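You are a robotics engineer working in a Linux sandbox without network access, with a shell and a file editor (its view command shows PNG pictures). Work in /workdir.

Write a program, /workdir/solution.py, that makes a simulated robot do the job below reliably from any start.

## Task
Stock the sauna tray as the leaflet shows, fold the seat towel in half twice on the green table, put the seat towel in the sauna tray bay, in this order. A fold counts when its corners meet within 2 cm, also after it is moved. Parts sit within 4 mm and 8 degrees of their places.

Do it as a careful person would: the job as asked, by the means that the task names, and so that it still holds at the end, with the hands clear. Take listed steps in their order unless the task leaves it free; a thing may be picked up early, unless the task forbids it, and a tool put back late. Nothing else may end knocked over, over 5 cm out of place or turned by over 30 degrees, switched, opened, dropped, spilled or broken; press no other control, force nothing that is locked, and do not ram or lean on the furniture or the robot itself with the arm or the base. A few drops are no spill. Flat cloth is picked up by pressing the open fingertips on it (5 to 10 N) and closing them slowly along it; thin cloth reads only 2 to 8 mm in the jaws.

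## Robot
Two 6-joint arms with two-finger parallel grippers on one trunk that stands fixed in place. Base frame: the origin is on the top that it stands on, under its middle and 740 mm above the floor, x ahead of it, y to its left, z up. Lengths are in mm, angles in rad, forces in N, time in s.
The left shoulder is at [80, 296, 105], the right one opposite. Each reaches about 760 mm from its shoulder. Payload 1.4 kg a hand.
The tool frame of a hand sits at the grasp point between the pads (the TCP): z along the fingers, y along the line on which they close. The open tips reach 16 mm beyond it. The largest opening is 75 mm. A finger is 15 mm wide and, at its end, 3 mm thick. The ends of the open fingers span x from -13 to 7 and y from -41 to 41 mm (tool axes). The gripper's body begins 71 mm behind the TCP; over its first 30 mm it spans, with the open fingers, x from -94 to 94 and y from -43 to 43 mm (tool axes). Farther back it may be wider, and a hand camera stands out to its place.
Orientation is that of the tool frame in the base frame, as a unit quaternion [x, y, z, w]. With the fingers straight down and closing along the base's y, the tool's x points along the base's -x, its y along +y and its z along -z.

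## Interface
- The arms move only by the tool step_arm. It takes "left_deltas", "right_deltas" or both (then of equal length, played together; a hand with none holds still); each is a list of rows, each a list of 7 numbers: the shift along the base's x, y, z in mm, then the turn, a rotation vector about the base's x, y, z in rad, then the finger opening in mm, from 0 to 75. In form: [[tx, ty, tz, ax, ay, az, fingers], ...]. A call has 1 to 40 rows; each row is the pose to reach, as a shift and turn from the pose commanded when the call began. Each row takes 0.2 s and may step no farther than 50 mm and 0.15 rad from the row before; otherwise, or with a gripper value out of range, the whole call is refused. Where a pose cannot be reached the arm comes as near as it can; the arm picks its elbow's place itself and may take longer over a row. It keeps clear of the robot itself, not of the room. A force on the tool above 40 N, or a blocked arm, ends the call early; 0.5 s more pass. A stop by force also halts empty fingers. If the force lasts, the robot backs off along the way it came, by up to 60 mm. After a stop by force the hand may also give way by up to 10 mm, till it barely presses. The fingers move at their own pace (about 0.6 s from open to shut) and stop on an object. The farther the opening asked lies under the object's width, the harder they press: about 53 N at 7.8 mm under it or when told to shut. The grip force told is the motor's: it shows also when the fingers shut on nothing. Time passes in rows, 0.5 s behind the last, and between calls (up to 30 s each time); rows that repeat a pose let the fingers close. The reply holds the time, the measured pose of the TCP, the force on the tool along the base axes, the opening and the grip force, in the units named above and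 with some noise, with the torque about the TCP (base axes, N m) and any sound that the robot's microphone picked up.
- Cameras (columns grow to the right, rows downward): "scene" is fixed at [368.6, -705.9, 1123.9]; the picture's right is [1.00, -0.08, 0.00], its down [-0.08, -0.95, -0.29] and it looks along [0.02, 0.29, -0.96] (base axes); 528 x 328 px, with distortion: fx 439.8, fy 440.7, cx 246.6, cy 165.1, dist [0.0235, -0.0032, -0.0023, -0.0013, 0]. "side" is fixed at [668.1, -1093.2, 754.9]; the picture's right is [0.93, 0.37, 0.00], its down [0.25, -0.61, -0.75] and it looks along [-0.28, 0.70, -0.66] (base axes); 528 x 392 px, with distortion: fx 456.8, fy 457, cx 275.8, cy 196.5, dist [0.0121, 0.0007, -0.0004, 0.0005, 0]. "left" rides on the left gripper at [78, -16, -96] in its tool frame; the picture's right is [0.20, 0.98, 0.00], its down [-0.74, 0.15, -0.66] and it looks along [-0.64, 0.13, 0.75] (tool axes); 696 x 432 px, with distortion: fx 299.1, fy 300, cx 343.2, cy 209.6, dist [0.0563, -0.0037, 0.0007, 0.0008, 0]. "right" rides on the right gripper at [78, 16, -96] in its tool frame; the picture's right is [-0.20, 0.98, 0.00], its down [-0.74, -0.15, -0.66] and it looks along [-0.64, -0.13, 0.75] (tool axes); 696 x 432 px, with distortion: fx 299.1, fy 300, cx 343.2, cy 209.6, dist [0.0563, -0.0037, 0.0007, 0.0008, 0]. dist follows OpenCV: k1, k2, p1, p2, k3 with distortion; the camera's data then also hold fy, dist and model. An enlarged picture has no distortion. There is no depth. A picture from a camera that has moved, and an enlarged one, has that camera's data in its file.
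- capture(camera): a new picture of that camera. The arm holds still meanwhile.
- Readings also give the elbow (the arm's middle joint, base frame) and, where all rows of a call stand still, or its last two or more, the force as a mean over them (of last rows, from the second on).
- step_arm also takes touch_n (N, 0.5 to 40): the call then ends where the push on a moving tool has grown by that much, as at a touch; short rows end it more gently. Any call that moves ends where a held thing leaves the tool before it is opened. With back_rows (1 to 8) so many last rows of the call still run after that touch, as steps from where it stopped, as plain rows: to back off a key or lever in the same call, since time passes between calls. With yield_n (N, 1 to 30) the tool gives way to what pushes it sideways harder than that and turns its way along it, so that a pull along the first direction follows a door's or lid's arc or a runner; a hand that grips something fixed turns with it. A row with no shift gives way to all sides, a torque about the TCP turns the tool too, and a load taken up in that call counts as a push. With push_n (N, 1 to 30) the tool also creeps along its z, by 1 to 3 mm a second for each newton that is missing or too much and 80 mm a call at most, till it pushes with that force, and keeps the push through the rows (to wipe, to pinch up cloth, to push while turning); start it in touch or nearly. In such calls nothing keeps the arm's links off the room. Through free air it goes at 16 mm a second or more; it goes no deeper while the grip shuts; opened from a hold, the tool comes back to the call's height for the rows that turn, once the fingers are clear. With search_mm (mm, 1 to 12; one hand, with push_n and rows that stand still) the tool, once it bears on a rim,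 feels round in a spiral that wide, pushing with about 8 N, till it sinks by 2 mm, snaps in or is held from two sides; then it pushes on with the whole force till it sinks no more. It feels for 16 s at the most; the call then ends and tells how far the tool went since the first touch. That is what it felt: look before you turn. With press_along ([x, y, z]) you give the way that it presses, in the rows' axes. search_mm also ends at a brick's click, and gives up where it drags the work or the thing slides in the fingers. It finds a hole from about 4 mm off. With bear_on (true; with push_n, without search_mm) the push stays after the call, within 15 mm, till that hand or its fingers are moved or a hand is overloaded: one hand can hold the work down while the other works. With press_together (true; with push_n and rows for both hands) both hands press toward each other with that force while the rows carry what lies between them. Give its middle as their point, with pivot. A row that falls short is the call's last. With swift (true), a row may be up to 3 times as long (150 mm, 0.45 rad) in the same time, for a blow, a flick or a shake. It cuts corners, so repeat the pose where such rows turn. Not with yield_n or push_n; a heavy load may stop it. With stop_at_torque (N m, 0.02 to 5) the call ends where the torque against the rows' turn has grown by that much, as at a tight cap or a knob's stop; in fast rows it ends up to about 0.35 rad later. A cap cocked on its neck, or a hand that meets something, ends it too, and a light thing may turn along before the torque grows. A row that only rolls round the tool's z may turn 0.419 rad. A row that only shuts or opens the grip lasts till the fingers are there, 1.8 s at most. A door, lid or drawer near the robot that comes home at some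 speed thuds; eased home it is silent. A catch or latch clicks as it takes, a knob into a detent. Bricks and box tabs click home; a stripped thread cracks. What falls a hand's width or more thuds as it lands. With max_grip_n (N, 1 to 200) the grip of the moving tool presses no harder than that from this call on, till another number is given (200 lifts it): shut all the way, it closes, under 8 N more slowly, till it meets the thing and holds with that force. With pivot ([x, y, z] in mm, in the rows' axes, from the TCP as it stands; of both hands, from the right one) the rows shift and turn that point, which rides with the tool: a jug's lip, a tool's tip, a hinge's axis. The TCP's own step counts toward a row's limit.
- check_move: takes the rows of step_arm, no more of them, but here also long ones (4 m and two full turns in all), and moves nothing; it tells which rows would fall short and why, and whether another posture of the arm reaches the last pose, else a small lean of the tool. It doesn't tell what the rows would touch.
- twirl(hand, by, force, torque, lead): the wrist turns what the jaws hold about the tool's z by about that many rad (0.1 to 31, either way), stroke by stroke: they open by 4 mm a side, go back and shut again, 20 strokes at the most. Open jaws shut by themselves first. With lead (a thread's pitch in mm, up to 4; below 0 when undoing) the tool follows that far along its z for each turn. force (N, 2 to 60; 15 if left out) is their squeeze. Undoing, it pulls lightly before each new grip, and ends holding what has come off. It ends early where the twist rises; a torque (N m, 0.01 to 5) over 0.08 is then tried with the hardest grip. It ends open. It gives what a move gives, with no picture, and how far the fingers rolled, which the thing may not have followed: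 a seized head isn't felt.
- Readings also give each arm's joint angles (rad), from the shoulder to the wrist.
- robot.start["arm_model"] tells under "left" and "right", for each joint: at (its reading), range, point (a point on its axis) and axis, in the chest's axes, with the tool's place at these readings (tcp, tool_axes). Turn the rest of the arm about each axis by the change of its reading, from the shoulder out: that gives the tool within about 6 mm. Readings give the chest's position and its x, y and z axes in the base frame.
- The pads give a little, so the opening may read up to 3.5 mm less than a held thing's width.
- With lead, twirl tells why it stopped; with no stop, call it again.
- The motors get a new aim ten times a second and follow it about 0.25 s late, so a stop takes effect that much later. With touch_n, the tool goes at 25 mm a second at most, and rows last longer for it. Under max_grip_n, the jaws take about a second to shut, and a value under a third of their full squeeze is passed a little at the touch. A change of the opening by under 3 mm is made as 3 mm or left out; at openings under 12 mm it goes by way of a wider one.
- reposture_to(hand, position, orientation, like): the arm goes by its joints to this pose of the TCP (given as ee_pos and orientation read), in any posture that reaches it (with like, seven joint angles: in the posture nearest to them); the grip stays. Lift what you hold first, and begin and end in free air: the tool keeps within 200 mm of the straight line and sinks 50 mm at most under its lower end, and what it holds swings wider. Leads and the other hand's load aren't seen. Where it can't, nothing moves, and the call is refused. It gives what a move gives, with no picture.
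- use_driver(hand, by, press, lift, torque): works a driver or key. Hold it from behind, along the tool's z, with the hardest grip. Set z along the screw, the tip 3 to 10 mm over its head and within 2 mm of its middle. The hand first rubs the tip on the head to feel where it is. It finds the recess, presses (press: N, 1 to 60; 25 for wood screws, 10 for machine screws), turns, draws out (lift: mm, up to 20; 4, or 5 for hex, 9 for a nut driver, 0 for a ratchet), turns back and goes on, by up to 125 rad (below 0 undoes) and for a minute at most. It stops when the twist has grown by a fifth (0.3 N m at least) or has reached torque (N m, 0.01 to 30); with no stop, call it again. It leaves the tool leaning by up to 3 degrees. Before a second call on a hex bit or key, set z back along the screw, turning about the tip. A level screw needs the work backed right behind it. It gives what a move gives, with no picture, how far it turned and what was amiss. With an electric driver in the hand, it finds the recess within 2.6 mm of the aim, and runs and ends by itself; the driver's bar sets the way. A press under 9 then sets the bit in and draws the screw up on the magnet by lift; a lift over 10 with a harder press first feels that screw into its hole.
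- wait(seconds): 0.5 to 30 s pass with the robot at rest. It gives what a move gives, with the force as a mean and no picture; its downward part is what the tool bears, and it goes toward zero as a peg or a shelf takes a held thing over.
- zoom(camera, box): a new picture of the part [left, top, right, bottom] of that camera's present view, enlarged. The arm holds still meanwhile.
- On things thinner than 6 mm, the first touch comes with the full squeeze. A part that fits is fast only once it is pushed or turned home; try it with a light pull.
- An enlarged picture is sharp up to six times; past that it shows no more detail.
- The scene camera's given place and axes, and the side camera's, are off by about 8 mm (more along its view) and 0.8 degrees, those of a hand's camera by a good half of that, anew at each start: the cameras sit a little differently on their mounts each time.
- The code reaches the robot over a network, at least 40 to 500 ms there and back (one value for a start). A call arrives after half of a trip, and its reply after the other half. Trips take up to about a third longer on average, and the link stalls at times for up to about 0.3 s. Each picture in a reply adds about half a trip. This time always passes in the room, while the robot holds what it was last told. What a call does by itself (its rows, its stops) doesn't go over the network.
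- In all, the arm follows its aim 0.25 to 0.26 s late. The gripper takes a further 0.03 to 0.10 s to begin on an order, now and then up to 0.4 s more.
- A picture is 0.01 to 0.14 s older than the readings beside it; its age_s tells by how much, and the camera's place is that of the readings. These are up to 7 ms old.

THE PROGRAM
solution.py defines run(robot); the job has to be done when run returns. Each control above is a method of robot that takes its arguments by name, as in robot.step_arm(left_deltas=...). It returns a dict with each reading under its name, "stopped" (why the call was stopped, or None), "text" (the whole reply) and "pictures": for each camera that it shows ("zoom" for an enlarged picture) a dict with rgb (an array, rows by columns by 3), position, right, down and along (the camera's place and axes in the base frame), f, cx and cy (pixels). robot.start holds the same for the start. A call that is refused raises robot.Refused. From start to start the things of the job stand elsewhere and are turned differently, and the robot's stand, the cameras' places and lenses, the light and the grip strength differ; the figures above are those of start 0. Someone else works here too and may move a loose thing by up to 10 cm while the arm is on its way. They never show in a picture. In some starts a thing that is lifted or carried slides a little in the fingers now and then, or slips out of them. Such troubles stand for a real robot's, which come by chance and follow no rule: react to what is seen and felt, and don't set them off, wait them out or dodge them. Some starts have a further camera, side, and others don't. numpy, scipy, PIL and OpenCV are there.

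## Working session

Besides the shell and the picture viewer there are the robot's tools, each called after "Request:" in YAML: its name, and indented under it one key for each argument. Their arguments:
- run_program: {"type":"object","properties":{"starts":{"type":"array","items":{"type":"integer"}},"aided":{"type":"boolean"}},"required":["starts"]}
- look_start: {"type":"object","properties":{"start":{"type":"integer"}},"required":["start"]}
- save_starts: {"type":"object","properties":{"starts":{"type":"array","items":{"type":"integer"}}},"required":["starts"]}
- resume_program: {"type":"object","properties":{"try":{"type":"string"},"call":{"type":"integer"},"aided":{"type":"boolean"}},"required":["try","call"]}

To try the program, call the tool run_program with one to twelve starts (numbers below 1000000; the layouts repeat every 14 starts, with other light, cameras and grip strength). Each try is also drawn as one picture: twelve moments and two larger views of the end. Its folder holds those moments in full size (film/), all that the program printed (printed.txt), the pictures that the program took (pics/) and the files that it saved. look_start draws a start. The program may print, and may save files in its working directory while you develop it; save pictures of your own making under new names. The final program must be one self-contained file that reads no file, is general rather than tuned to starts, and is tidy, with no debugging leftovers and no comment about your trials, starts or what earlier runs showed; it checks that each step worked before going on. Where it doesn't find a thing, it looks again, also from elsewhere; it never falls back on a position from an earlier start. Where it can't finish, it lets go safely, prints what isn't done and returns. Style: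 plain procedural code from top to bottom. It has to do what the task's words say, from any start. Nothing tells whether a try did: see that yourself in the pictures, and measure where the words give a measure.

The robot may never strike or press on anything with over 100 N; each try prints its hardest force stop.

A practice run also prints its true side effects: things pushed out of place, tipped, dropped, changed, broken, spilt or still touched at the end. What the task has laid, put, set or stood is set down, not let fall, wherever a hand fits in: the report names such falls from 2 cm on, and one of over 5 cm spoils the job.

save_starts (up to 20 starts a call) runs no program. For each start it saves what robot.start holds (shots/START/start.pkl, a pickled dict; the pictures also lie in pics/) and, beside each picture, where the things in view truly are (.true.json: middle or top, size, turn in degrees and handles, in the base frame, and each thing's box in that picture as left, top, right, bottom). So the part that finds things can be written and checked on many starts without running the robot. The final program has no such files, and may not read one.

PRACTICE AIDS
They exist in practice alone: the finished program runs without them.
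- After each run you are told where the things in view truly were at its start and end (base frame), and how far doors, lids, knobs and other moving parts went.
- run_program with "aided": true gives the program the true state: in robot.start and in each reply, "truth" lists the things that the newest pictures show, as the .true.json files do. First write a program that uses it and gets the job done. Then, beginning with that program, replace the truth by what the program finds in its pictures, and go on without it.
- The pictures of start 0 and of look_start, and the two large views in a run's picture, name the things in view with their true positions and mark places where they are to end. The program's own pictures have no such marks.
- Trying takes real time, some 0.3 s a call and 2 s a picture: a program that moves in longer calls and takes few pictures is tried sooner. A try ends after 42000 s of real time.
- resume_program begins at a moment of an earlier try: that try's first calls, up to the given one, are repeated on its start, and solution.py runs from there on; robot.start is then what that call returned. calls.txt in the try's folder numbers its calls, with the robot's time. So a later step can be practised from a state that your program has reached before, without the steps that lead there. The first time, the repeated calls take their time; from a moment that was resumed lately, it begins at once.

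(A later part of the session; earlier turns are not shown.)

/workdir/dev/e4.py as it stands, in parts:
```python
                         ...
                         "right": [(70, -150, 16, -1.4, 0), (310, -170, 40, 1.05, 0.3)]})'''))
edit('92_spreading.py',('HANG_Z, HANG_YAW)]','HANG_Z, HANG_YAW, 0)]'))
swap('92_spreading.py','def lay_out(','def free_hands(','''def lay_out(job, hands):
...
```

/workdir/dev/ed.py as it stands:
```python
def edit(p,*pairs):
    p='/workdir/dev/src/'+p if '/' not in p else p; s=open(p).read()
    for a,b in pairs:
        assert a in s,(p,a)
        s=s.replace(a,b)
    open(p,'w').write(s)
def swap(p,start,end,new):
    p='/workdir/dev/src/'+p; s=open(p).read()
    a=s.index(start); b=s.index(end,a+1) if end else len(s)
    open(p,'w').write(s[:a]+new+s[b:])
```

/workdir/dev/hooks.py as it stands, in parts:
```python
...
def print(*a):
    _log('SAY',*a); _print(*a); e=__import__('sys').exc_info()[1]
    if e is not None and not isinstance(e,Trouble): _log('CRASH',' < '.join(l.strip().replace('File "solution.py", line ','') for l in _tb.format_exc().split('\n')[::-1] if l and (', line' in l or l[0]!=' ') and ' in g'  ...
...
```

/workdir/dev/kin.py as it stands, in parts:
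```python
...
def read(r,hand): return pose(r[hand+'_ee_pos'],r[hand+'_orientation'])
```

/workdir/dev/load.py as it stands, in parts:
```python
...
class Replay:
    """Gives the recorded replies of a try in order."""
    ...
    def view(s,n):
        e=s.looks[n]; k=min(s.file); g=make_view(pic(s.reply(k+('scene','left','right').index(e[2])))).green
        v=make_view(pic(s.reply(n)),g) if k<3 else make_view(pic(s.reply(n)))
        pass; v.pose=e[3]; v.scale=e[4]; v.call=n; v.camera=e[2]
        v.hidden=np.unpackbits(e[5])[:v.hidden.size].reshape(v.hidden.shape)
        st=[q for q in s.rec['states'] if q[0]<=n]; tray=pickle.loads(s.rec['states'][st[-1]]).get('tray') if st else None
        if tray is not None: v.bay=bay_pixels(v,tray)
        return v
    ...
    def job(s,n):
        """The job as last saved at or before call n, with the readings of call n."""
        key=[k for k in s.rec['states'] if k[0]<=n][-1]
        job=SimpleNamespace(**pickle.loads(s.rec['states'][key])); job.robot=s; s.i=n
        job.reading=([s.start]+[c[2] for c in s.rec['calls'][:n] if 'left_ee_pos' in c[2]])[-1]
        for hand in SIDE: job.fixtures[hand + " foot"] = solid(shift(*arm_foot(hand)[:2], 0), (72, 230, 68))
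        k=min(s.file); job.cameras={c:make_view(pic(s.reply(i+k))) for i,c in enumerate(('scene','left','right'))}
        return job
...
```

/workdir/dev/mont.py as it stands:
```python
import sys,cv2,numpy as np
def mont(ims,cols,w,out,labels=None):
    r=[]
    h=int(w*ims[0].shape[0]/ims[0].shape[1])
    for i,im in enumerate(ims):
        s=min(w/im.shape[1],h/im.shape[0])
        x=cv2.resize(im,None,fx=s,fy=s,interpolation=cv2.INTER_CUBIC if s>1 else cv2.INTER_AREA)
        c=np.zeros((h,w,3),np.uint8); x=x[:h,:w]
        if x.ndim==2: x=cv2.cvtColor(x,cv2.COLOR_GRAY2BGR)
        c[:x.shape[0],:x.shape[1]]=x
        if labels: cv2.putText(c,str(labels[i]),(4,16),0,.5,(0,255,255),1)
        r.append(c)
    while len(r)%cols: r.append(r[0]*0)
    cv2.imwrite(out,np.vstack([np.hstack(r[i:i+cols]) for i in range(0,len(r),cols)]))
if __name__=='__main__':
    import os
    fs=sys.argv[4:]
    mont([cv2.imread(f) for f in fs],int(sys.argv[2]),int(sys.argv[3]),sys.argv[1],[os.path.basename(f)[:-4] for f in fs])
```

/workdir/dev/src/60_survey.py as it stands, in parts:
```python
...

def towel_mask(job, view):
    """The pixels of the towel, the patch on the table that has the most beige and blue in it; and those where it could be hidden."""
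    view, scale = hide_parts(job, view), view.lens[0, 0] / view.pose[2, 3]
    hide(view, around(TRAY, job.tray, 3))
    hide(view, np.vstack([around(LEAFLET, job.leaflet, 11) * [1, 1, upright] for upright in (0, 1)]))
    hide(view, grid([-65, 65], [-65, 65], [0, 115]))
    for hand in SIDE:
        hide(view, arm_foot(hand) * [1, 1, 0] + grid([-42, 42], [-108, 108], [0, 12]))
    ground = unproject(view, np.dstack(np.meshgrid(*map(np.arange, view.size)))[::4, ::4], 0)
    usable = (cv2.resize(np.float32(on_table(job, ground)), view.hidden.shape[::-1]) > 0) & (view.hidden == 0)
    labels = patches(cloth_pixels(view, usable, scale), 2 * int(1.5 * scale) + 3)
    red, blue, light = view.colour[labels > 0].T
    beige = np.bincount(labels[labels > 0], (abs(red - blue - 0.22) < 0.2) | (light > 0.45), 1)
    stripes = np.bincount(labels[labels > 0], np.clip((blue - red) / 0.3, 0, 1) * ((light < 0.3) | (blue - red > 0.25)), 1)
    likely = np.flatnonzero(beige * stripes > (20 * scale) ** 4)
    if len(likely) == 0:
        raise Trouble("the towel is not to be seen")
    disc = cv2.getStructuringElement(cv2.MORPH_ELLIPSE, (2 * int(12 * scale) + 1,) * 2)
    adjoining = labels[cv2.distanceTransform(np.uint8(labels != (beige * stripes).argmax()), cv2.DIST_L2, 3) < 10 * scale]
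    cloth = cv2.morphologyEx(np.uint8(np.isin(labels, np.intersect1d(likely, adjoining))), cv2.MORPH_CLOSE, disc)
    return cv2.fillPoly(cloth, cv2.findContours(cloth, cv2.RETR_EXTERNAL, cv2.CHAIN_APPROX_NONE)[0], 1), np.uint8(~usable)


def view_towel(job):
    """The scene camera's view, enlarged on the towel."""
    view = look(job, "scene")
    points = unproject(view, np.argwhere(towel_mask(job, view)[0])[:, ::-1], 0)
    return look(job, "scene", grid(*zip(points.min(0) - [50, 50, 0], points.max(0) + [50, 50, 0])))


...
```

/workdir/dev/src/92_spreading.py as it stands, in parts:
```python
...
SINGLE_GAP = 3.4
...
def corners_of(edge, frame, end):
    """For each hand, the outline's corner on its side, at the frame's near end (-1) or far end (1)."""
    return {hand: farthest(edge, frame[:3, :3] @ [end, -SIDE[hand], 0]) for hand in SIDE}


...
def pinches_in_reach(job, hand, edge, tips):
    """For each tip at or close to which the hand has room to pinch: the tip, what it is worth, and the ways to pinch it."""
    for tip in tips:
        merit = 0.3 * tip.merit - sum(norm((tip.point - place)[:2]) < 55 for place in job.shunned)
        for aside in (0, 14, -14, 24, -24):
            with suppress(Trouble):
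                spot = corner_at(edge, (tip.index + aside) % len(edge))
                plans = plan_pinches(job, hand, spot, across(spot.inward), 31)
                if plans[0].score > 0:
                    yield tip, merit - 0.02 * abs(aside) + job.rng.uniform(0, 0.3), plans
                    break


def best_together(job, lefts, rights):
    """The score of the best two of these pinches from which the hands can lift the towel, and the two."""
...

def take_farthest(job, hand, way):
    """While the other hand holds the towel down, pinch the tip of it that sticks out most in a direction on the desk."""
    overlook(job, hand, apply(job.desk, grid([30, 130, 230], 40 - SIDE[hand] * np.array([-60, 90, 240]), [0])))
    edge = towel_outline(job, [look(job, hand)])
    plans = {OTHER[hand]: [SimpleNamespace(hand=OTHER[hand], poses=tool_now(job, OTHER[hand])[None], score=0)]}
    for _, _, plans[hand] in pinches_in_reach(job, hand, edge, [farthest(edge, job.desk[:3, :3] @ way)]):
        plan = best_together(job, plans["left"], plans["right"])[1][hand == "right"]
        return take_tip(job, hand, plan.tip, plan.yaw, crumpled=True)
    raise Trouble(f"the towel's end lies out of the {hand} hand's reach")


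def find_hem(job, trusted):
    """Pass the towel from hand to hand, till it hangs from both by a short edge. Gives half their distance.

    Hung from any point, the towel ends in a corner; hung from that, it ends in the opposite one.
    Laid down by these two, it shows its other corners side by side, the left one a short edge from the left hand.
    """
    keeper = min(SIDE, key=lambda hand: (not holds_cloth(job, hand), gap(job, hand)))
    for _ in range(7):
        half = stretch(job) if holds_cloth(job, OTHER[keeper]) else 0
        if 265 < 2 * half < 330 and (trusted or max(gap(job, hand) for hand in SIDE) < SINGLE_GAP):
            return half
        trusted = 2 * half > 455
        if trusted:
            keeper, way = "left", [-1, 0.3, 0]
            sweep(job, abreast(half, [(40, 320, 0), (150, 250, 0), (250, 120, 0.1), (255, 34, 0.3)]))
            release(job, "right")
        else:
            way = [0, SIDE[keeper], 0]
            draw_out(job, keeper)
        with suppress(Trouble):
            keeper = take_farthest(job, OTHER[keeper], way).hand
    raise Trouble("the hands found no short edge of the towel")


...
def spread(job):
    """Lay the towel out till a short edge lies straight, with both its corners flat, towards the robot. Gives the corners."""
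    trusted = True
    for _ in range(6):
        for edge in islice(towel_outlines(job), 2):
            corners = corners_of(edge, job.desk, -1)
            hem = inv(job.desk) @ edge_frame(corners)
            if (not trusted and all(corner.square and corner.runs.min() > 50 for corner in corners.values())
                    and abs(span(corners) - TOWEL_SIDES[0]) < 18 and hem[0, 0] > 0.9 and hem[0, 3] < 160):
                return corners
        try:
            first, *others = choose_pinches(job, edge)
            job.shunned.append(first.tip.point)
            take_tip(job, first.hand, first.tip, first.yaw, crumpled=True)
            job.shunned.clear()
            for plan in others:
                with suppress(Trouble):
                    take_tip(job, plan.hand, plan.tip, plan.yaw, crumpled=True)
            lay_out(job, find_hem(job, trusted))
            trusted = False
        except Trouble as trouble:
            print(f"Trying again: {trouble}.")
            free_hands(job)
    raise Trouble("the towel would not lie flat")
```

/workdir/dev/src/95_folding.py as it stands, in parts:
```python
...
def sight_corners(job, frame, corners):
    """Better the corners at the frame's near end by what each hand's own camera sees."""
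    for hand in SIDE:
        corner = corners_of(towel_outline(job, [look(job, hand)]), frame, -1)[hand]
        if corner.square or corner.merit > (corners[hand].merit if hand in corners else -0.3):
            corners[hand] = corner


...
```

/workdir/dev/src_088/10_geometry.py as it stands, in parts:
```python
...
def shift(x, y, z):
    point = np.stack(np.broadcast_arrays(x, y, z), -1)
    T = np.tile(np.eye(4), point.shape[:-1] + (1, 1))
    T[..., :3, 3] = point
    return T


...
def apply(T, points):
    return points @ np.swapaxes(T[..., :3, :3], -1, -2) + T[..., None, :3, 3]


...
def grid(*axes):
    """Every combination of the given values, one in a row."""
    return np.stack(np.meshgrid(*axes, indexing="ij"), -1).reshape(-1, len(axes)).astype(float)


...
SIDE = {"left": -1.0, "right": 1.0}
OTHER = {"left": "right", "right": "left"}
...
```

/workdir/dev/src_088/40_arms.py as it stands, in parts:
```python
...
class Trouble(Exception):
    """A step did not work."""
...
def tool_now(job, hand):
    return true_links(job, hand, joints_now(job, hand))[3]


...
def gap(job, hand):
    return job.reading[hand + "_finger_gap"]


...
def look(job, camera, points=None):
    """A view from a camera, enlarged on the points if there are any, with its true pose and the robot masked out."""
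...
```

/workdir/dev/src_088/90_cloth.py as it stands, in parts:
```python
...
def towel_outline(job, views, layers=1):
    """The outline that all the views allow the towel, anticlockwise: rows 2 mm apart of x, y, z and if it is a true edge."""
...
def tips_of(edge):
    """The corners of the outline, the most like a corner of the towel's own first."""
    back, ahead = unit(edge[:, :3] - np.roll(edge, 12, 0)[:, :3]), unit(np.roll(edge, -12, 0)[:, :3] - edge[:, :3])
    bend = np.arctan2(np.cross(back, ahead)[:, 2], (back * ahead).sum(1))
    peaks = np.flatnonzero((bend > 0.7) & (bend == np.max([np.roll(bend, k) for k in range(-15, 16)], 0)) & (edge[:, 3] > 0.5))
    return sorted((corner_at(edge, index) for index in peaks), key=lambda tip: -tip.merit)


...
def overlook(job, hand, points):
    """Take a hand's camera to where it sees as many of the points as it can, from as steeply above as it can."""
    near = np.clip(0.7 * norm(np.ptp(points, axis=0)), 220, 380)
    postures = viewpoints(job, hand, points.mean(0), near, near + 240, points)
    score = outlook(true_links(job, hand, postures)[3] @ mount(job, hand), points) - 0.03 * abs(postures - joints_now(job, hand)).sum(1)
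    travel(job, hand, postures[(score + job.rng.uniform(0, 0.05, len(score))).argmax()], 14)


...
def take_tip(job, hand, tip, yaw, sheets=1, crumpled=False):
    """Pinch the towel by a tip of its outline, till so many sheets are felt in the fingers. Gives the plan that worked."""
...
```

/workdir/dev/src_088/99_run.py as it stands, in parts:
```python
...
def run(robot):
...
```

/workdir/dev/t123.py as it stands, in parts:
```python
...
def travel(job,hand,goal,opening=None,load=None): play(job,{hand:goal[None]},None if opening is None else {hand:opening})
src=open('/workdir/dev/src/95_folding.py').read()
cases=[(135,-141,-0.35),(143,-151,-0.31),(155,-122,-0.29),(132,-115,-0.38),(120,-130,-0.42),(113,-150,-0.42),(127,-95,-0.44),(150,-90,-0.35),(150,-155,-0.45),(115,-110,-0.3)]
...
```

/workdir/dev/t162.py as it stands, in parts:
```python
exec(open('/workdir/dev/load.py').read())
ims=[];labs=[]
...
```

View /workdir/tmp/m.png

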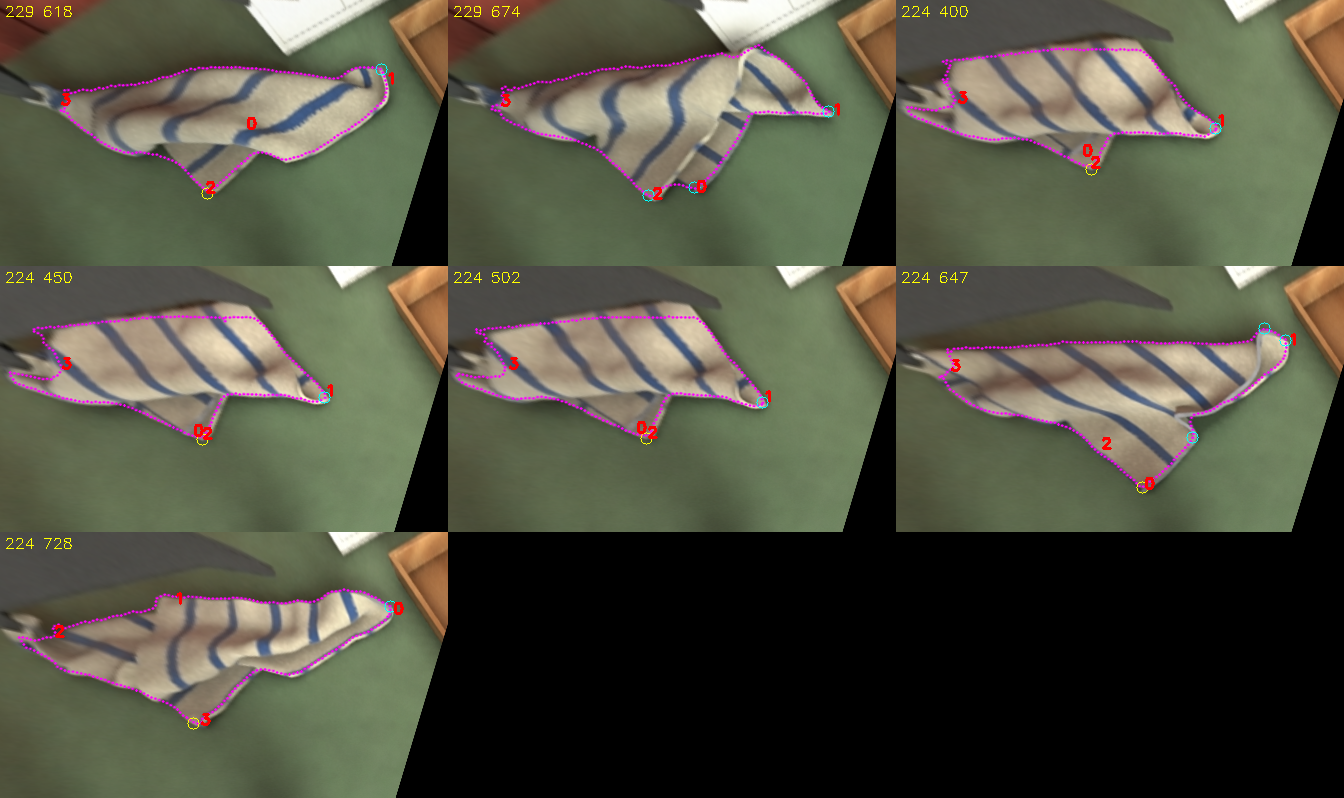

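```bash
cd /workdir/dev && python - <<'EOF'
from ed import *
swap('92_spreading.py','def take_farthest(','def find_hem(','''def take_end(job, hand, place):
    """While the other hand holds the towel down, pinch the tip of it that lies nearest to a place on the desk."""
    frame, other = job.desk @ shift(*place, 0), OTHER[hand]
    overlook(job, hand, apply(frame, grid([-80, 110], [-150, 0, 150], [0])))
    edge = towel_outline(job, [look(job, hand)])
    tips = sorted(tips_of(edge), key=lambda tip: norm(tip.point - frame[:3, 3]))
    for _, _, ways in pinches_in_reach(job, hand, edge, tips[:1]):
        plans = {hand: ways, other: [SimpleNamespace(hand=other, poses=tool_now(job, other)[None], score=0)]}
        plan = best_together(job, plans["left"], plans["right"])[1][hand == "right"]
        return take_tip(job, hand, plan.tip, plan.yaw, crumpled=True)
    raise Trouble(f"the towel's end lies out of the {hand} hand's reach")


''')
edit('92_spreading.py',('trusted = 2 * half > 455\n','trusted = 2 * half > 455 and (keeper == "left" or gap(job, "left") < SINGLE_GAP)\n'),
('keeper, way = "left", [-1, 0.3, 0]','keeper, place = "left", (100, 65)'),('way = [0, SIDE[keeper], 0]\n            draw_out','place = (160, 40 + 190 * SIDE[keeper])\n            draw_out'),
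('take_farthest(job, OTHER[keeper], way)','take_end(job, OTHER[keeper], place)'),('for _ in range(7):\n        half','for _ in range(9):\n        half'),('hem[0, 3] < 160','hem[0, 3] < 190'))
edit('95_folding.py',('''        corner = corners_of(towel_outline(job, [look(job, hand)]), frame, -1)[hand]
        if corner.square or corner.merit > (corners[hand].merit if hand in corners else -0.3):
            corners[hand] = corner
''','''        with suppress(Trouble):
            corner = corners_of(towel_outline(job, [look(job, hand)]), frame, -1)[hand]
            if corner.square or corner.merit > (corners[hand].merit if hand in corners else -0.3):
                corners[hand] = corner
'''))
edit('./xlib.py',('take_farthest','take_end'))
EOF
grep -E "^(79[9]|80[0-9]|81[0-2]) " ../runs/088_start222/log.txt | grep -E "outline|corner"| cut -c1-100; python t141.py 088_start222:805,806,809,810 2>&1 | tail -2
```

```text
805 t1806  outline l805 626 TRUE 130 -62 3 | 432 -208 3 | 538 13 205 | 257 151 205 open 0.66
805 t1806  corner 128 -63 square 90 runs [154 220] true#0 err -1.9 -1.0 2.0
805 t1806  corner 325 -158 BLUNT 21 runs [220  12] true#1 err -107.5 50.0 2.0
806 t1806  outline r806 217 TRUE 130 -62 3 | 432 -208 3 | 538 13 205 | 257 151 205 open 0.66
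806 t1806  corner 523 -35 BLUNT 58 runs [32 70] true#1 err 91.0 173.4 2.0
806 t1806  corner 648 -3 BLUNT 97 runs [160  34] true#2 err 110.2 -15.9 -200.0
808 t1811  outline l808 740 TRUE 130 -62 3 | 432 -208 3 | 471 -117 90 | 188 16 93 open 0.56
808 t1811  corner 129 -64 square 91 runs [130  90] true#0 err -1.1 -1.5 2.0
808 t1811  corner 498 -218 BLUNT 41 runs [146  92] true#1 err 65.5 -10.0 2.0
809 t1811  outline r809 199 TRUE 130 -62 3 | 432 -208 3 | 471 -117 90 | 188 16 93 open 0.56
809 t1811  corner 363 -176 BLUNT 86 runs [12 88] true#1 err -69.4 32.3 2.0
809 t1811  corner 432 -208 square 89 runs [ 78 104] true#1 err 0.1 0.0 2.0
  File "<string>", line 51, in view
KeyError: 810
```

View /workdir/tmp/m.png

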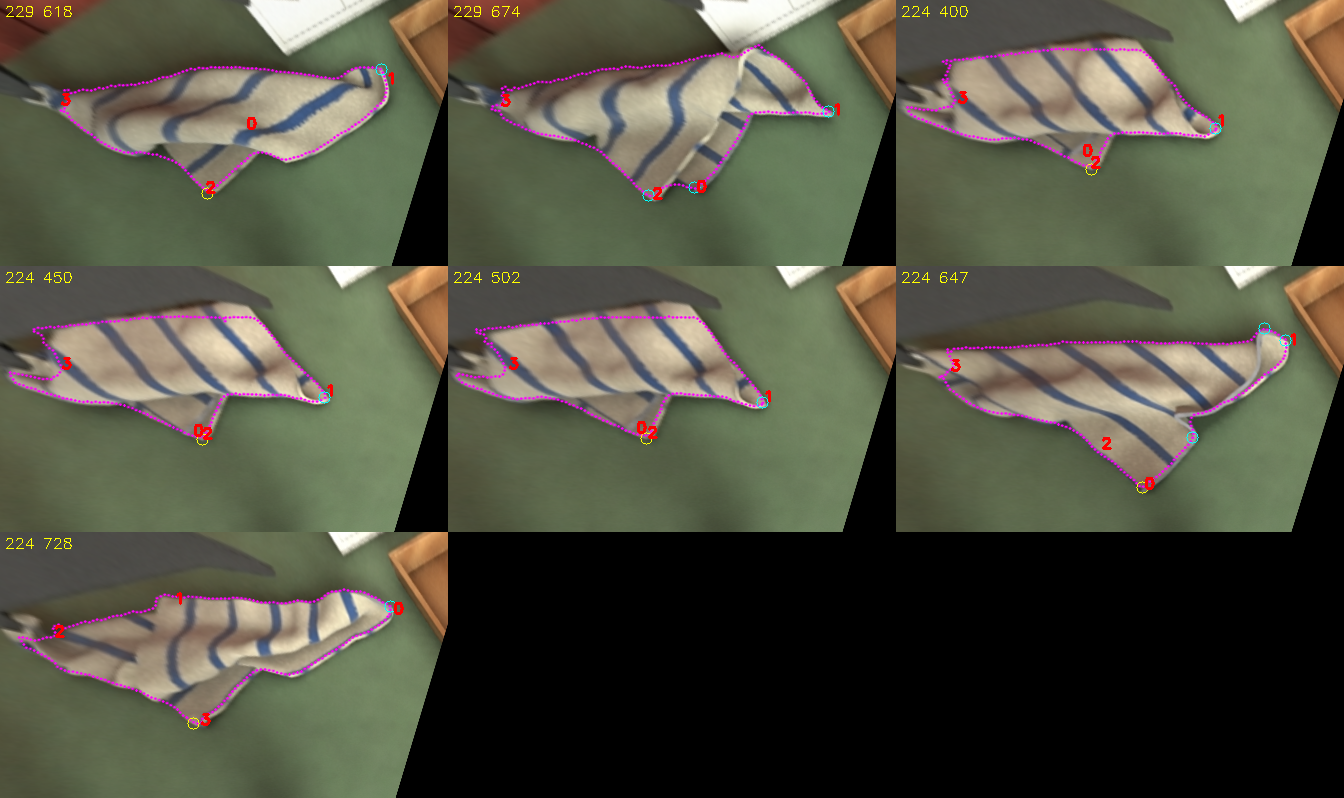

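```bash
cd /workdir/dev && cat > t163.py <<'EOF'
exec(open('/workdir/dev/load.py').read())
src=open('/workdir/dev/src/60_survey.py').read(); a=src.index('def towel_mask'); b=src.index('def view_towel')
exec(src[a:b].replace("    if len(likely) == 0:","    print(beige.round(),stripes.round(),'need %.0f'%(20*scale)**2, np.bincount(labels.ravel()))\n    if len(likely) == 0:"))
R=Replay('088_start222')
for n in (702,805,808,809):
    job=R.job(n); v=R.view(n)
    try: towel_mask(job,v)
    except Trouble as t: print(t)
EOF
python t163.py; grep -h -A28 "^def make_view" src/*.py
```

```text
[  0.   0.   0. 567.   0.   0.   0.   6.   0. 367.] [   0.   44.   41.   18. 1059.  837.    0.    0.  408.    0.] need 443 [294534    106     85    811   1178    958   1674    492    466    368]
the towel is not to be seen
[   0. 5179.  344.] [   0. 6857.    0.] need 442 [276481  23838    353]
[    0. 35419.   187.] [   0. 6208.    0.] need 1165 [238853  61632    187]
[    0. 18945.  8847.    56.] [   0. 5506. 1647.    0.] need 911 [262626  25578  12412     56]
def make_view(picture, green=None):
    """A picture without distortion, with its lens, its given pose and its colours relative to the table's.

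    The table's colour is looked for near the given green, or else among the greenest of the picture's dull greens.
    """
    lens = np.array([[picture["f"], 0, picture["cx"]], [0, picture.get("fy", picture["f"]), picture["cy"]], [0, 0, 1]])
    rgb, hidden = picture["rgb"].astype(np.float32), np.zeros(picture["rgb"].shape[:2], np.uint8)
    if "dist" in picture:
        maps = cv2.initUndistortRectifyMap(lens, np.array(picture["dist"], float), None, lens, hidden.shape[::-1], cv2.CV_32FC1)
        rgb = cv2.remap(rgb, *maps, cv2.INTER_LINEAR, borderMode=cv2.BORDER_REPLICATE)
        hidden = cv2.remap(hidden, *maps, cv2.INTER_NEAREST, borderValue=1)
    rgb = cv2.GaussianBlur(rgb, (0, 0), 0.7)
    pose = shift(*picture["position"])
    pose[:3, :3] = Rotation.from_matrix(np.array([picture["right"], picture["down"], picture["along"]]).T).as_matrix()
    log = np.log(rgb + 8)
    colour = np.dstack([log[..., 0] - log[..., 1], log[..., 2] - log[..., 1], log.mean(2)])
    samples = colour[::3, ::3]
    if green is None:
        green = np.quantile(samples[(norm(samples[..., :2] - [-0.1, -0.28], axis=2) < 0.18) & (samples[..., 2] > 3.6)], 0.1, axis=0)
    for reach in (0.13, 0.13, 0.08):
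        table = (norm(samples[..., :2] - green[:2], axis=2) < reach) & (samples[..., 2] > 3.6)
        green = np.median(samples[table], 0) if table.mean() > 0.02 else np.float32(green)
    return SimpleNamespace(rgb=rgb, lens=lens, pose=pose, green=green, colour=colour - green, size=np.array(rgb.shape[1::-1]),
                           hidden=hidden, bare=bare_table(rgb, colour - green), bay=hidden < 0, floor=-np.inf, likeness={},
                           scale=lens[0, 0] / (abs(pose[2, 3]) + 100))


def to_pixels(view, points):
    """Pixels of points that are given in the camera's frame."""
```

```bash
cd /workdir/dev && cat > t164.py <<'EOF'
# memory peaks by function, replaying a try
exec(open('/workdir/dev/load.py').read())
import tracemalloc,types,resource
peaks={}; stack=[]
def wrap(n,f):
    def g(*a,**k):
        c,p=tracemalloc.get_traced_memory()
        for s in stack: s[1]=max(s[1],p)
        tracemalloc.reset_peak(); stack.append([c,c])
        try: return f(*a,**k)
        finally:
            p=tracemalloc.get_traced_memory()[1]
            for s in stack: s[1]=max(s[1],p)
            c0,p=stack.pop(); peaks[n]=max(peaks.get(n,(0,0)),((p-c0)>>20,c0>>20))
    return g
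import re
for f in glob.glob('/workdir/dev/src/[3-9]*.py'):
    for n in re.findall(r'^def (\w+)',open(f).read(),re.M): globals()[n]=wrap(n,globals()[n])
R=Replay(sys.argv[1]); print('rss before',resource.getrusage(0).ru_maxrss>>10)
tracemalloc.start()
try: run(R)
except EOFError as e: print('eof',e)
print(sorted(peaks.items(),key=lambda x:-x[1][0])[:28]); print('rss',resource.getrusage(0).ru_maxrss>>10)
EOF
timeout 500 python t164.py 088_start206
```

```text
rss before 117
eof (327, 'step_arm')
[('run', (201, 0)), ('survey', (181, 19)), ('prepare', (181, 19)), ('persist', (181, 19)), ('find_parts', (173, 27)), ('glimpses', (96, 104)), ('calibrate', (73, 20)), ('locate', (64, 29)), ('edge_scores', (63, 30)), ('match_edges', (63, 30)), ('find_tray', (63, 19)), ('begin', (60, 0)), ('spread', (53, 20)), ('fold_towel', (53, 20)), ('finish_towel', (53, 20)), ('calibrate_left', (50, 20)), ('prepare_desk', (50, 20)), ('stock', (49, 20)), ('find_mount', (48, 19)), ('look', (48, 25)), ('check_parts', (48, 21)), ('look_over', (48, 21)), ('see_load', (48, 21)), ('take', (48, 21)), ('carry', (48, 21)), ('see_tray', (48, 21)), ('tip_in', (48, 21)), ('insert', (48, 21))]
rss 337
```

```bash
cd /workdir && cat dev/src/80_stocking.py
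```

```text
# ---------------------------------------------------------------- stocking the tray

GRIP_FORCE = 55
POCKET_DEPTH = TRAY_SIZE[2] - TRAY_FLOOR
PRESS = {"push_n": 7, "press_along": [0, 0, -1]}


def share_in_sight(view, thing, pose):
    return in_sight(view, project(view, apply(pose, thing.skin[:, :3]))).mean()


def sight(job, view, name):
    """A loose part's pose in a view, or None if it is not near where it was. In deep shade its outline has to do."""
    part, pose = PARTS[name], job.poses[name]
    view = hide_parts(job, view, pose)
    doubt = resting_doubt(part, pose, 4, 0.1) + doubt_about(pose, view.pose, 1, 0.003)
    outlined, _, share = fit_edges(view, part, pose, pose, doubt, 7)
    by_outline = SimpleNamespace(pose=outlined, share=share, colour=colour_scores(view, part, outlined[None])[0])
    found = max(by_outline, locate(view, part, pose, doubt), key=merit)
    other = found.share < 0.55 and find_near(job, view, name, middle_of(part, pose), 40)
    if other and other.share > 0.55 and merit(other) > max(merit(found) + 0.2, 1.1):
        return other.pose
    return found.pose if found.share > 0.62 or (merit(found) > 0.7 and found.colour > 0.15) else None


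def park(job, hand):
    if abs(joints_now(job, hand) - PARKED[hand]).max() > 0.05:
        travel(job, hand, PARKED[hand])


def face(job, hand, point, near, far):
    """Take a hand's camera to a nearby view of the point, as much from above as can be."""
    outward = (point - arm_foot(hand)) * [1, 1, 0]
    point = point + unit(outward) * max(95 - norm(outward), 0)
    postures = viewpoints(job, hand, point, near, far, point + 40 * grid([-1, 1], [-1, 1], [-1, 1]) if norm(outward) < 220 else None)
    slant = true_links(job, hand, postures)[3][:, 2, 2]
    effort = abs(postures - joints_now(job, hand)).sum(1) + abs(postures[:, 4:] - [np.pi / 2, 0]).sum(1) + 3 * slant
    effort += job.rng.uniform(0, 0.6, len(effort))
    travel(job, hand, postures[effort.argmin()])


def forget(job, name):
    job.hints.append(middle_of(PARTS[name], job.poses.pop(name)))


def check_parts(job, camera):
    """Forget the places of loose parts that should be in the camera's view and are not."""
    view = look(job, camera)
    for name, pose in list(job.poses.items()):
        close = norm(pose[:3, 3] - view.pose[:3, 3]) < 1.8 * view.pose[2, 3]
        if name not in job.stocked and close and share_in_sight(hide_parts(job, view, pose), PARTS[name], pose) > 0.7:
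            found = sight(job, view if camera in SIDE else look(job, camera, around(PARTS[name], pose, 30)), name)
            if found is None:
                forget(job, name)
            elif camera in SIDE:
                job.poses[name] = found


def check_tray(job):
    """Look whether the tray, with what stands in it, has been moved."""
    park(job, "right")
    tray = find_tray(job)
    if norm(around(TRAY, tray, 0) - around(TRAY, job.tray, 0), axis=1).max() > 12:
        job.tray, change = level(tray), level(tray) @ inv(job.tray)
        job.poses.update({name: change @ job.poses[name] for name in job.stocked})


def search(job, name):
    """Check tray and parts with the scene camera, and look for what is missing, also from the hand."""
    check_tray(job)
    check_parts(job, "scene")
    if len(job.poses) < len(PARTS):
        find_parts(job, "scene")
    tour = [(0.9, 480), (-0.9, 450), (1.6, 300), (0.2, 480), (0.7, 300), (-0.7, 300), (-0.4, 500), (0, 280)]
    for count in range(18):
        if len(job.poses) < len(PARTS) and tour:
            if not job.hints or (count > 1 and count % 2):
                bearing, reach = tour.pop()
                job.hints.append(arm_foot("right") * [1, 1, 0] + reach * turn(2, bearing)[:3, 0])
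            face(job, "right", job.hints.pop(), 240, 360)
            find_parts(job, "right", max(1.03 - 0.04 * count, 0.87))
    job.hints = []
    if name not in job.poses:
        check_pocket(job, name)
    if name not in job.poses:
        raise Trouble(f"the {name} is not to be seen")


def look_over(job, name):
    """Check the loose parts from above the named one, and look anew for those that are not in their places."""
    if len(job.poses) < len(PARTS):
        search(job, name)
    for _ in range(3):
        face(job, "right", middle_of(PARTS[name], job.poses[name]), 230, 300)
        known = len(job.poses)
        check_parts(job, "right")
        if len(job.poses) < known:
            find_parts(job, "right")
        if len(job.poses) >= known and name in job.poses:
            return
        search(job, name)


def load_pose(job):
    return tool_now(job, "right") @ job.load.held


def tool_for(job, pose):
    """The tool's pose that gives the held part this pose."""
    return pose @ inv(job.load.held)


def slid(job):
    """How far the held part is thought to have slid in the fingers."""
    return norm(middle_of(PARTS[job.load.name], job.load.held) - middle_of(PARTS[job.load.name], job.load.taken))


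def agreement(view, part, pose, doubt, reach):
    """How well the view's edges and colours bear out that the part is close to this pose."""
    pose, _, share = fit_edges(view, part, pose, pose, doubt, reach)
    return share + colour_scores(view, part, pose[None])[0] + edge_scores(view, outline(view, part, pose), pose[None], 1)[0]


def see_load(job):
    """Note how far the held part has slid down and turned in the fingers, if its ends and colours clearly show that."""
    part, tool, pose = PARTS[job.load.name], tool_now(job, "right"), load_pose(job)
    view = hide_parts(job, look(job, "right"), pose)
    view.scale = view.lens[0, 0] / 130
    x, z, angle = grid(np.r_[0:5, -4:0], np.r_[0:5, -4:0], [0, -0.03, 0.03]).T
    moves, costs = [shift(x, 0, z) @ turn(1, angle)], [0.7 * abs(angle)]
    length, angle = grid(np.arange(7, 57, 1.5), np.arange(-0.35, 0.36, 0.025)).T
    for down in [-tool[2, :3], job.load.down][:1 + (-tool[2, :3] @ job.load.down < 0.95)]:
        moves.append(shift(*np.outer(unit(down * [1, 0, 1]), length)) @ turn(1, angle))
        costs.append(0.17 + 0.005 * length + 0.7 * abs(angle))
    poses, edges = tool @ np.vstack(moves) @ job.load.held, outline(view, part, pose)
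    end = abs(edges[:, 3:] @ job.load.held[1, :3]) > 0.6
    far = project(view, apply(pose, edges[:, :3]))[:, 1] < project(view, middle_of(part, pose)[None])[0, 1]
    scores = 2 * colour_scores(view, part, poses, 2) - np.concatenate(costs)
    for chosen, weight in ((end & far, 1), (end & ~far, 1), (~end, 2)):
        if chosen.any():
            scores += weight * edge_scores(view, edges[chosen], poses, 1.5)
    if scores.argmax() >= len(x):
        job.load.held = inv(tool) @ poses[scores.argmax()]
    job.load.down = -tool[2, :3]


def lower(job, hand, *goals, step=3.5):
    """Go gently through these poses till the hand meets something. Tells whether it did."""
    return play(job, paced({hand: straight(job, hand, *goals)}, step), touch_n=7) is not None


def lift(job, height, step=12):
    follow(job, {"right": straight(job, "right", raised(tool_now(job, "right"), height))}, step)


def stand_off(job, plan, opening):
    """How far back from its grasp, and how wide open, the hand can arrive without coming close to the part."""
    lengths, openings = np.arange(55, 116, 10), np.minimum(opening + np.array([0, 10, 20]), 75)
    path = joints_for(job, "right", backed_off(plan.pick, lengths))
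    rooms = np.array([clearance(job, "right", path, wide, solids_but(job)) for wide in openings])
    rooms = np.minimum(rooms, 3 * np.minimum.accumulate(rooms, 1))
    i, j = np.unravel_index((np.minimum(rooms, 25) - 0.05 * lengths - 0.1 * openings[:, None]).argmax(), rooms.shape)
    return path[j], openings[i]


def take(job, plan):
    """Grasp a part and lift it. A posture in which that fails is barred for the next plans."""
    name, part, opening = plan.name, PARTS[plan.name], min(plan.width + PICK_PLAY, 75)
    job.poses[name] = plan.pick @ inv(plan.grasp)
    job.barred.append(joints_for(job, "right", plan.pick))
    travel(job, "right", *stand_off(job, plan, opening))
    pose = sight(job, look(job, "right"), name)
    if pose is None or norm(around(part, pose, 0) - around(part, job.poses[name], 0), axis=1).max() > 14:
        forget(job, name)
        raise Trouble(f"the {name} is no longer where it was")
    away = norm((tool_now(job, "right") - plan.pick)[:3, 3])
    follow(job, {"right": straight(job, "right", *backed_off(pose @ plan.grasp, [away - 6, 45]))}, 12)
    follow(job, {"right": straight(job, "right", pose @ plan.grasp)}, 10, {"right": opening})
    settle(job, "right", pose @ plan.grasp, 1.5, 2)
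    if norm((tool_now(job, "right") - pose @ plan.grasp)[:3, 3]) > 7:
        let_go(job, opening)
        raise Trouble(f"the hand did not get down to the {name}")
    set_fingers(job, "right", [0] * 3, max_grip_n=GRIP_FORCE)
    tool = tool_now(job, "right")
    held = shift(0, -middle_of(part, inv(tool) @ pose)[1], 0) @ inv(tool) @ pose
    job.load = SimpleNamespace(name=name, width=plan.width, held=held, taken=held, down=-tool[2, :3])
    if not holding(job):
        let_go(job, opening)
        raise Trouble(f"the fingers missed the {name}")
    del job.poses[name], job.barred[-1]
    lift(job, 38)
    see_load(job)


def let_go(job, opening):
    """Open the fingers and draw them back till they are clear, or as far as there is room."""
    job.load = None
    set_fingers(job, "right", [min(opening, 75)] * 2)
    lengths = np.arange(0, 121, 5)
    path = joints_for(job, "right", backed_off(tool_now(job, "right"), lengths))
    room = clearance(job, "right", path, gap(job, "right"), solids_but(job))
    usable = np.cumprod((joint_room(path) > -0.02) & ((lengths <= 55) | (room > 2)))
    gain = np.minimum(room, 18) + np.minimum(lengths, 55) - 0.03 * lengths
    follow(job, {"right": path[:max(2, np.where(usable, gain, -np.inf).argmax() + 1)]}, 12)


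def nudge(job, name):
    """Slide a part that can't be grasped where it is."""
    tool, way = plan_nudge(job, name)
    travel(job, "right", joints_for(job, "right", raised(tool, 35)), 3)
    lower(job, "right", tool, shift(0, 0, -8) @ tool)
    play(job, paced({"right": straight(job, "right", way @ tool_now(job, "right"))}, 5), **PRESS)
    job.poses[name] = way @ job.poses[name]
    lift(job, 35)


def make_room(job, name):
    """For a part that can't be grasped, first let the hand come closer to the towel, which is soft; then slide the part."""
    if job.towel.half[2] > 20:
        job.towel.half -= 8
        job.towel.radius -= 8
    else:
        nudge(job, name)


def carry(job, goal):
    """Bring the held part over a pose, high enough to allow for its sliding down on the way, and look at it there."""
    part = PARTS[job.load.name]
    points = apply(job.load.held, np.vstack([part.skin[::7, :3], part.pieces[0][::19]]))
    height, lean = grid([58, 46, 34, 22, 14], [0, 0.15, 0.3]).T
    tool = tool_for(job, goal)
    outward = shift(*tool[:3, 3]) @ turn(2, heading(tool[:3, 3] - arm_foot("right")))
    postures = joints_for(job, "right", shift(0, 0, height) @ outward @ turn(1, -lean) @ inv(outward) @ tool)
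    room = clearance(job, "right", postures, job.load.width, solids_but(job), np.c_[points, np.full(len(points), 2)])
    best = (np.minimum(room, 16) + 0.2 * height - 10 * lean).argmax()
    points = np.vstack([points, points - tool[2, :3] * np.clip(room[best] - 12, 0, 25)])
    travel(job, "right", postures[best], load=np.c_[points, np.full(len(points), 2)])
    see_load(job)


def land(job, start, depth):
    """Lower the held part from a pose of the tool, by the depth or as far as is in reach, till it meets something."""
    tools = shift(0, 0, np.linspace(0, -depth, 12)) @ start
    lower(job, "right", start, tools[np.cumprod(in_reach(joints_for(job, "right", tools))).sum() - 1], step=4)


def set_down(job, rest):
    """Put the held part on the table."""
    carry(job, rest)
    land(job, tool_for(job, shift(0, 0, 20) @ rest), 35 + slid(job))
    job.poses[job.load.name] = flattened(job, job.load.name, load_pose(job))
    let_go(job, job.load.width + PICK_PLAY)


def see_tray(job):
    """The tray's pose as the hand's camera sees it, past any part that it holds."""
    view = hide_parts(job, look(job, "right"))
    for piece in PARTS[job.load.name].pieces if job.load else []:
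        hide(view, apply(load_pose(job), piece))
    doubt = doubt_about(job.tray, view.pose, 1.5, 0.005) + resting_doubt(TRAY, job.tray, 1.5, 0.008)
    tray, _, share = fit_edges(view, TRAY, job.tray, job.tray, doubt, 7)
    if share < 0.3 and in_sight(view, project(view, apply(tray, TRAY.edges[:, :3]))).sum() > 80:
        raise Trouble("the tray is no longer where it was")
    return tray


def tipped(part, side, stages):
    """Poses of a part over its seat as it leans towards a corner.

    A stage gives the share of the lean, how far the corner is inside the walls, and how far under the rim.
    """
    lean = np.cross([0, 0, 1], side * (0.2 if part.round else np.minimum(4.5 / part.size, 0.17)))
    corner = side * part.size / 2
    poses = [to_pose([*corner - inset * side + [0, 0, POCKET_DEPTH - sunk], *share * lean]) for share, inset, sunk in stages]
    return poses @ shift(*-corner)


def roomiest_sides(job, seated):
    """The corners towards which the held part can lean over its pocket, those with the most room first."""
    part = PARTS[job.load.name]
    sides = rings([(1, 0)], 8) if part.round else grid([-1, 1], [-1, 1], [0])
    tools = tool_for(job, seated @ [tipped(part, side, [(1, 4, -6), (1, -4, 4)]) for side in sides])
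    top = apply(job.load.held, part.pieces[0][part.pieces[0][:, 2] > 40])
    room = clearance(job, "right", joints_for(job, "right", tools), job.load.width, solids_but(job), np.c_[top, 0 * top[:, 0]]).min(1)
    return sides[np.argsort(-room)][:(room > min(room.max() - 1, 6)).sum()]


def tip_in(job, seat, side):
    """Dip the held part into its pocket by a corner, draw it against the walls, right it and lower it.

    Gives how deep it went in, or 0 if it strayed from the pocket.
    """
    part, seated = PARTS[job.load.name], job.tray @ seat
    high, low, dipped = tipped(part, side, [(1, 4.5, -11), (1, 4.5, -5), (1, 4.5, 13)])
    if not lower(job, "right", tool_for(job, seated @ high), step=5):
        seated = see_tray(job) @ seat
        lower(job, "right", *tool_for(job, seated @ [low, dipped]), step=3)
    beyond = POCKET_DEPTH - apply(inv(seated) @ load_pose(job), side[None] * part.size / 2)[0, 2] - 3.5
    felt = beyond * (beyond < 4)
    job.load.held = inv(tool_now(job, "right")) @ shift(0, 0, felt) @ load_pose(job)
    stages = [(1, 1, 3), (1, -3, 3), (1, -6, 3.5), *np.linspace((0.8, -6, 4), (0, -6, 6), 6), (0, -4, 7), (0, -2, 7), (0, -1, 7)]
    poses = tool_for(job, shift(0, 0, felt - beyond) @ seated @ tipped(part, side, stages))
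    play(job, {"right": reachable(job, "right", poses)}, touch_n=22)
    for drop, step in ((7, 2), (32, 3.5), (14, 3.5)):
        lower(job, "right", shift(0, 0, -drop) @ tool_now(job, "right"), step=step)
        *aside, height = (inv(seated) @ load_pose(job))[:3, 3]
        if norm(aside) > 9 or not 4 < height < POCKET_DEPTH - 5:
            break
    return (POCKET_DEPTH - height) * (norm(aside) < 9)


def seat_merits(job, name, tray):
    """How well the hand's camera shows the part standing in its pocket of a tray with this pose, and standing on the rim."""
    part, pose, merits = PARTS[name], tray @ inv(job.tray) @ job.poses[name], []
    view = hide_parts(job, look(job, "right", around(part, pose, 45)), job.poses[name])
    view.floor, view.scale = TRAY_SIZE[2] + 2, view.lens[0, 0] / norm((pose - view.pose)[:3, 3])
    for height in (0, POCKET_DEPTH):
        stance = shift(0, 0, height) @ pose
        merits.append(agreement(view, part, stance, doubt_about(stance, stance, (2.5, 2.5, 1.5), 0.02), 6))
    return merits


def check_pocket(job, name):
    """Look at a part's pocket, from up to three places, and note whether the part stands in it."""
    job.poses[name], merits = pocket_pose(job, name), []
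    for reach in (200, 260, 320):
        face(job, "right", middle_of(PARTS[name], job.poses[name]), reach, reach + 60)
        merits.append(seat_merits(job, name, job.tray))
        if max(merits[-1]) < 1.0:
            merits[-1] = np.maximum(merits[-1], seat_merits(job, name, see_tray(job)))
        seated, perched = np.mean(merits, 0)
        if seated > max(1.0, perched + 0.15) or seated < 0.4:
            break
    job.stocked = [other for other in job.stocked if other != name]
    if seated > max(0.8, perched):
        job.stocked.append(name)
    else:
        del job.poses[name]


def insert(job, rest):
    """Stand the held part in its pocket."""
    name, seat = job.load.name, inv(job.tray) @ rest
    if not slid(job):
        carry(job, shift(0, 0, POCKET_DEPTH) @ rest)
    for attempt in range(4):
        if slid(job) > 6:
            raise Trouble(f"the {name} has slid in the fingers")
        sides = roomiest_sides(job, job.tray @ seat)
        if tip_in(job, seat, sides[attempt % len(sides)]) > POCKET_DEPTH - 8:
            job.poses[name] = pocket_pose(job, name)
            let_go(job, job.load.width + RELEASE_PLAY)
            return check_pocket(job, name)
        lift(job, max(TRAY_SIZE[2] - load_pose(job)[2, 3], 0) + 14, 8)
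    raise Trouble(f"the {name} does not go into its pocket")


def note_slip(job):
    """A bottle that slips may stay caught by its cap; anything else has fallen where the hand is."""
    part = PARTS[job.load.name]
    if part.round and 15 < gap(job, "right") < job.load.width:
        job.load.held = job.load.held @ shift(0, 0, inv(job.load.held)[2, 3] - part.size[2] - 3)
        job.load.width, job.load.taken = gap(job, "right") + 1, job.load.held @ shift(0, 0, 8)
    else:
        job.hints.append(middle_of(part, load_pose(job)) * [1, 1, 0])
        job.load = None
        set_fingers(job, "right", [gap(job, "right") + 8])


def recover(job, name):
    """After trouble, get the hand clear, put down what it holds, and look at everything again."""
    over_pocket = job.load and norm((load_pose(job) - pocket_pose(job, job.load.name))[:2, 3]) < 60
    if job.load and not holding(job):
        note_slip(job)
    for height in (40, 20):
        higher = joints_for(job, "right", raised(tool_now(job, "right"), height))
        if tool_now(job, "right")[2, 3] < 140 and joint_room(higher) > 0:
            play(job, paced({"right": np.array([joints_now(job, "right"), higher])}, 10))
    if job.load:
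        plan = plan_move(job, job.load.name, [part_solid(job.load.name, pocket_pose(job, job.load.name))], job.load.held)
        if not np.isfinite(plan.score):
            raise Trouble(f"there is no place to put down the {job.load.name}")
        set_down(job, plan.rest)
    elif over_pocket:
        check_pocket(job, name)
    search(job, name)


def stock(job, name):
    """Get a part into its pocket, by way of other moves if need be."""
    troubles, troubled = [], False
    for _ in range(40):
        try:
            if troubled:
                recover(job, name)
            if name not in job.stocked:
                look_over(job, name)
            if name not in job.stocked:
                plan, troubled = plan_step(job, name), False
                if not np.isfinite(plan.score):
                    make_room(job, name)
                    raise Trouble(f"the hand has no way to take the {name} where it was")
                take(job, plan)
                (insert if plan.pocket else set_down)(job, plan.rest)
        except SETBACKS as trouble:
            troubles.append(str(trouble))
            if troubles.count(str(trouble)) > 9:
                raise
            print(f"Trying again: {trouble}.")
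            troubled = True
        if name in job.stocked:
            return
    raise Trouble(f"the {name} could not be stocked")
```

```bash
cd /workdir && cat dev/src/*.py > solution.py && cd dev && python names.py && rm -rf src_089 && cp -r src src_089; cd ..; python -c "import solution" && head -24 solution.py; python -m pyflakes solution.py 2>&1 | head; grep -nE "open\(|pickle|truth|start [0-9]|run [0-9]|TODO|debug|print\(" solution.py | cut -c1-140; awk '{ if (length($0)>150) c++ } END {print c+0, "lines over 150"}' solution.py
```

```text
unused ['run'] twice ['i'] lines 2700
"""Stock the sauna tray, fold the seat towel in half twice and lay it in the tray's bay.

Lengths are in mm, angles in rad. A pose is a 4 x 4 matrix; most helpers also take stacks of them.
"""
from contextlib import suppress
from itertools import islice, product
from types import SimpleNamespace

import cv2
import numpy as np
from numpy.linalg import inv, norm
from scipy.optimize import least_squares
from scipy.spatial.transform import Rotation


# ---------------------------------------------------------------- poses

def turn(axis, angle):
    """A rotation about x, y or z (axis 0, 1 or 2)."""
    angle = np.asarray(angle, float)
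    i, j = (axis + 1) % 3, (axis + 2) % 3
    T = np.zeros(angle.shape + (4, 4))
    T[..., axis, axis] = T[..., 3, 3] = 1
    T[..., i, i] = T[..., j, j] = np.cos(angle)
python3.13: No module named pyflakes
1907:            print(f"Trying again: {trouble}.")
2468:            print(f"Trying again: {trouble}.")
2674:            print(f"Trying again: {trouble}.")
2687:    print(f"Stopped because {trouble}. Not done: {'; '.join(undone)}.")
2698:        print("The tray is stocked, and the folded towel lies in its bay.")
1 lines over 150
```

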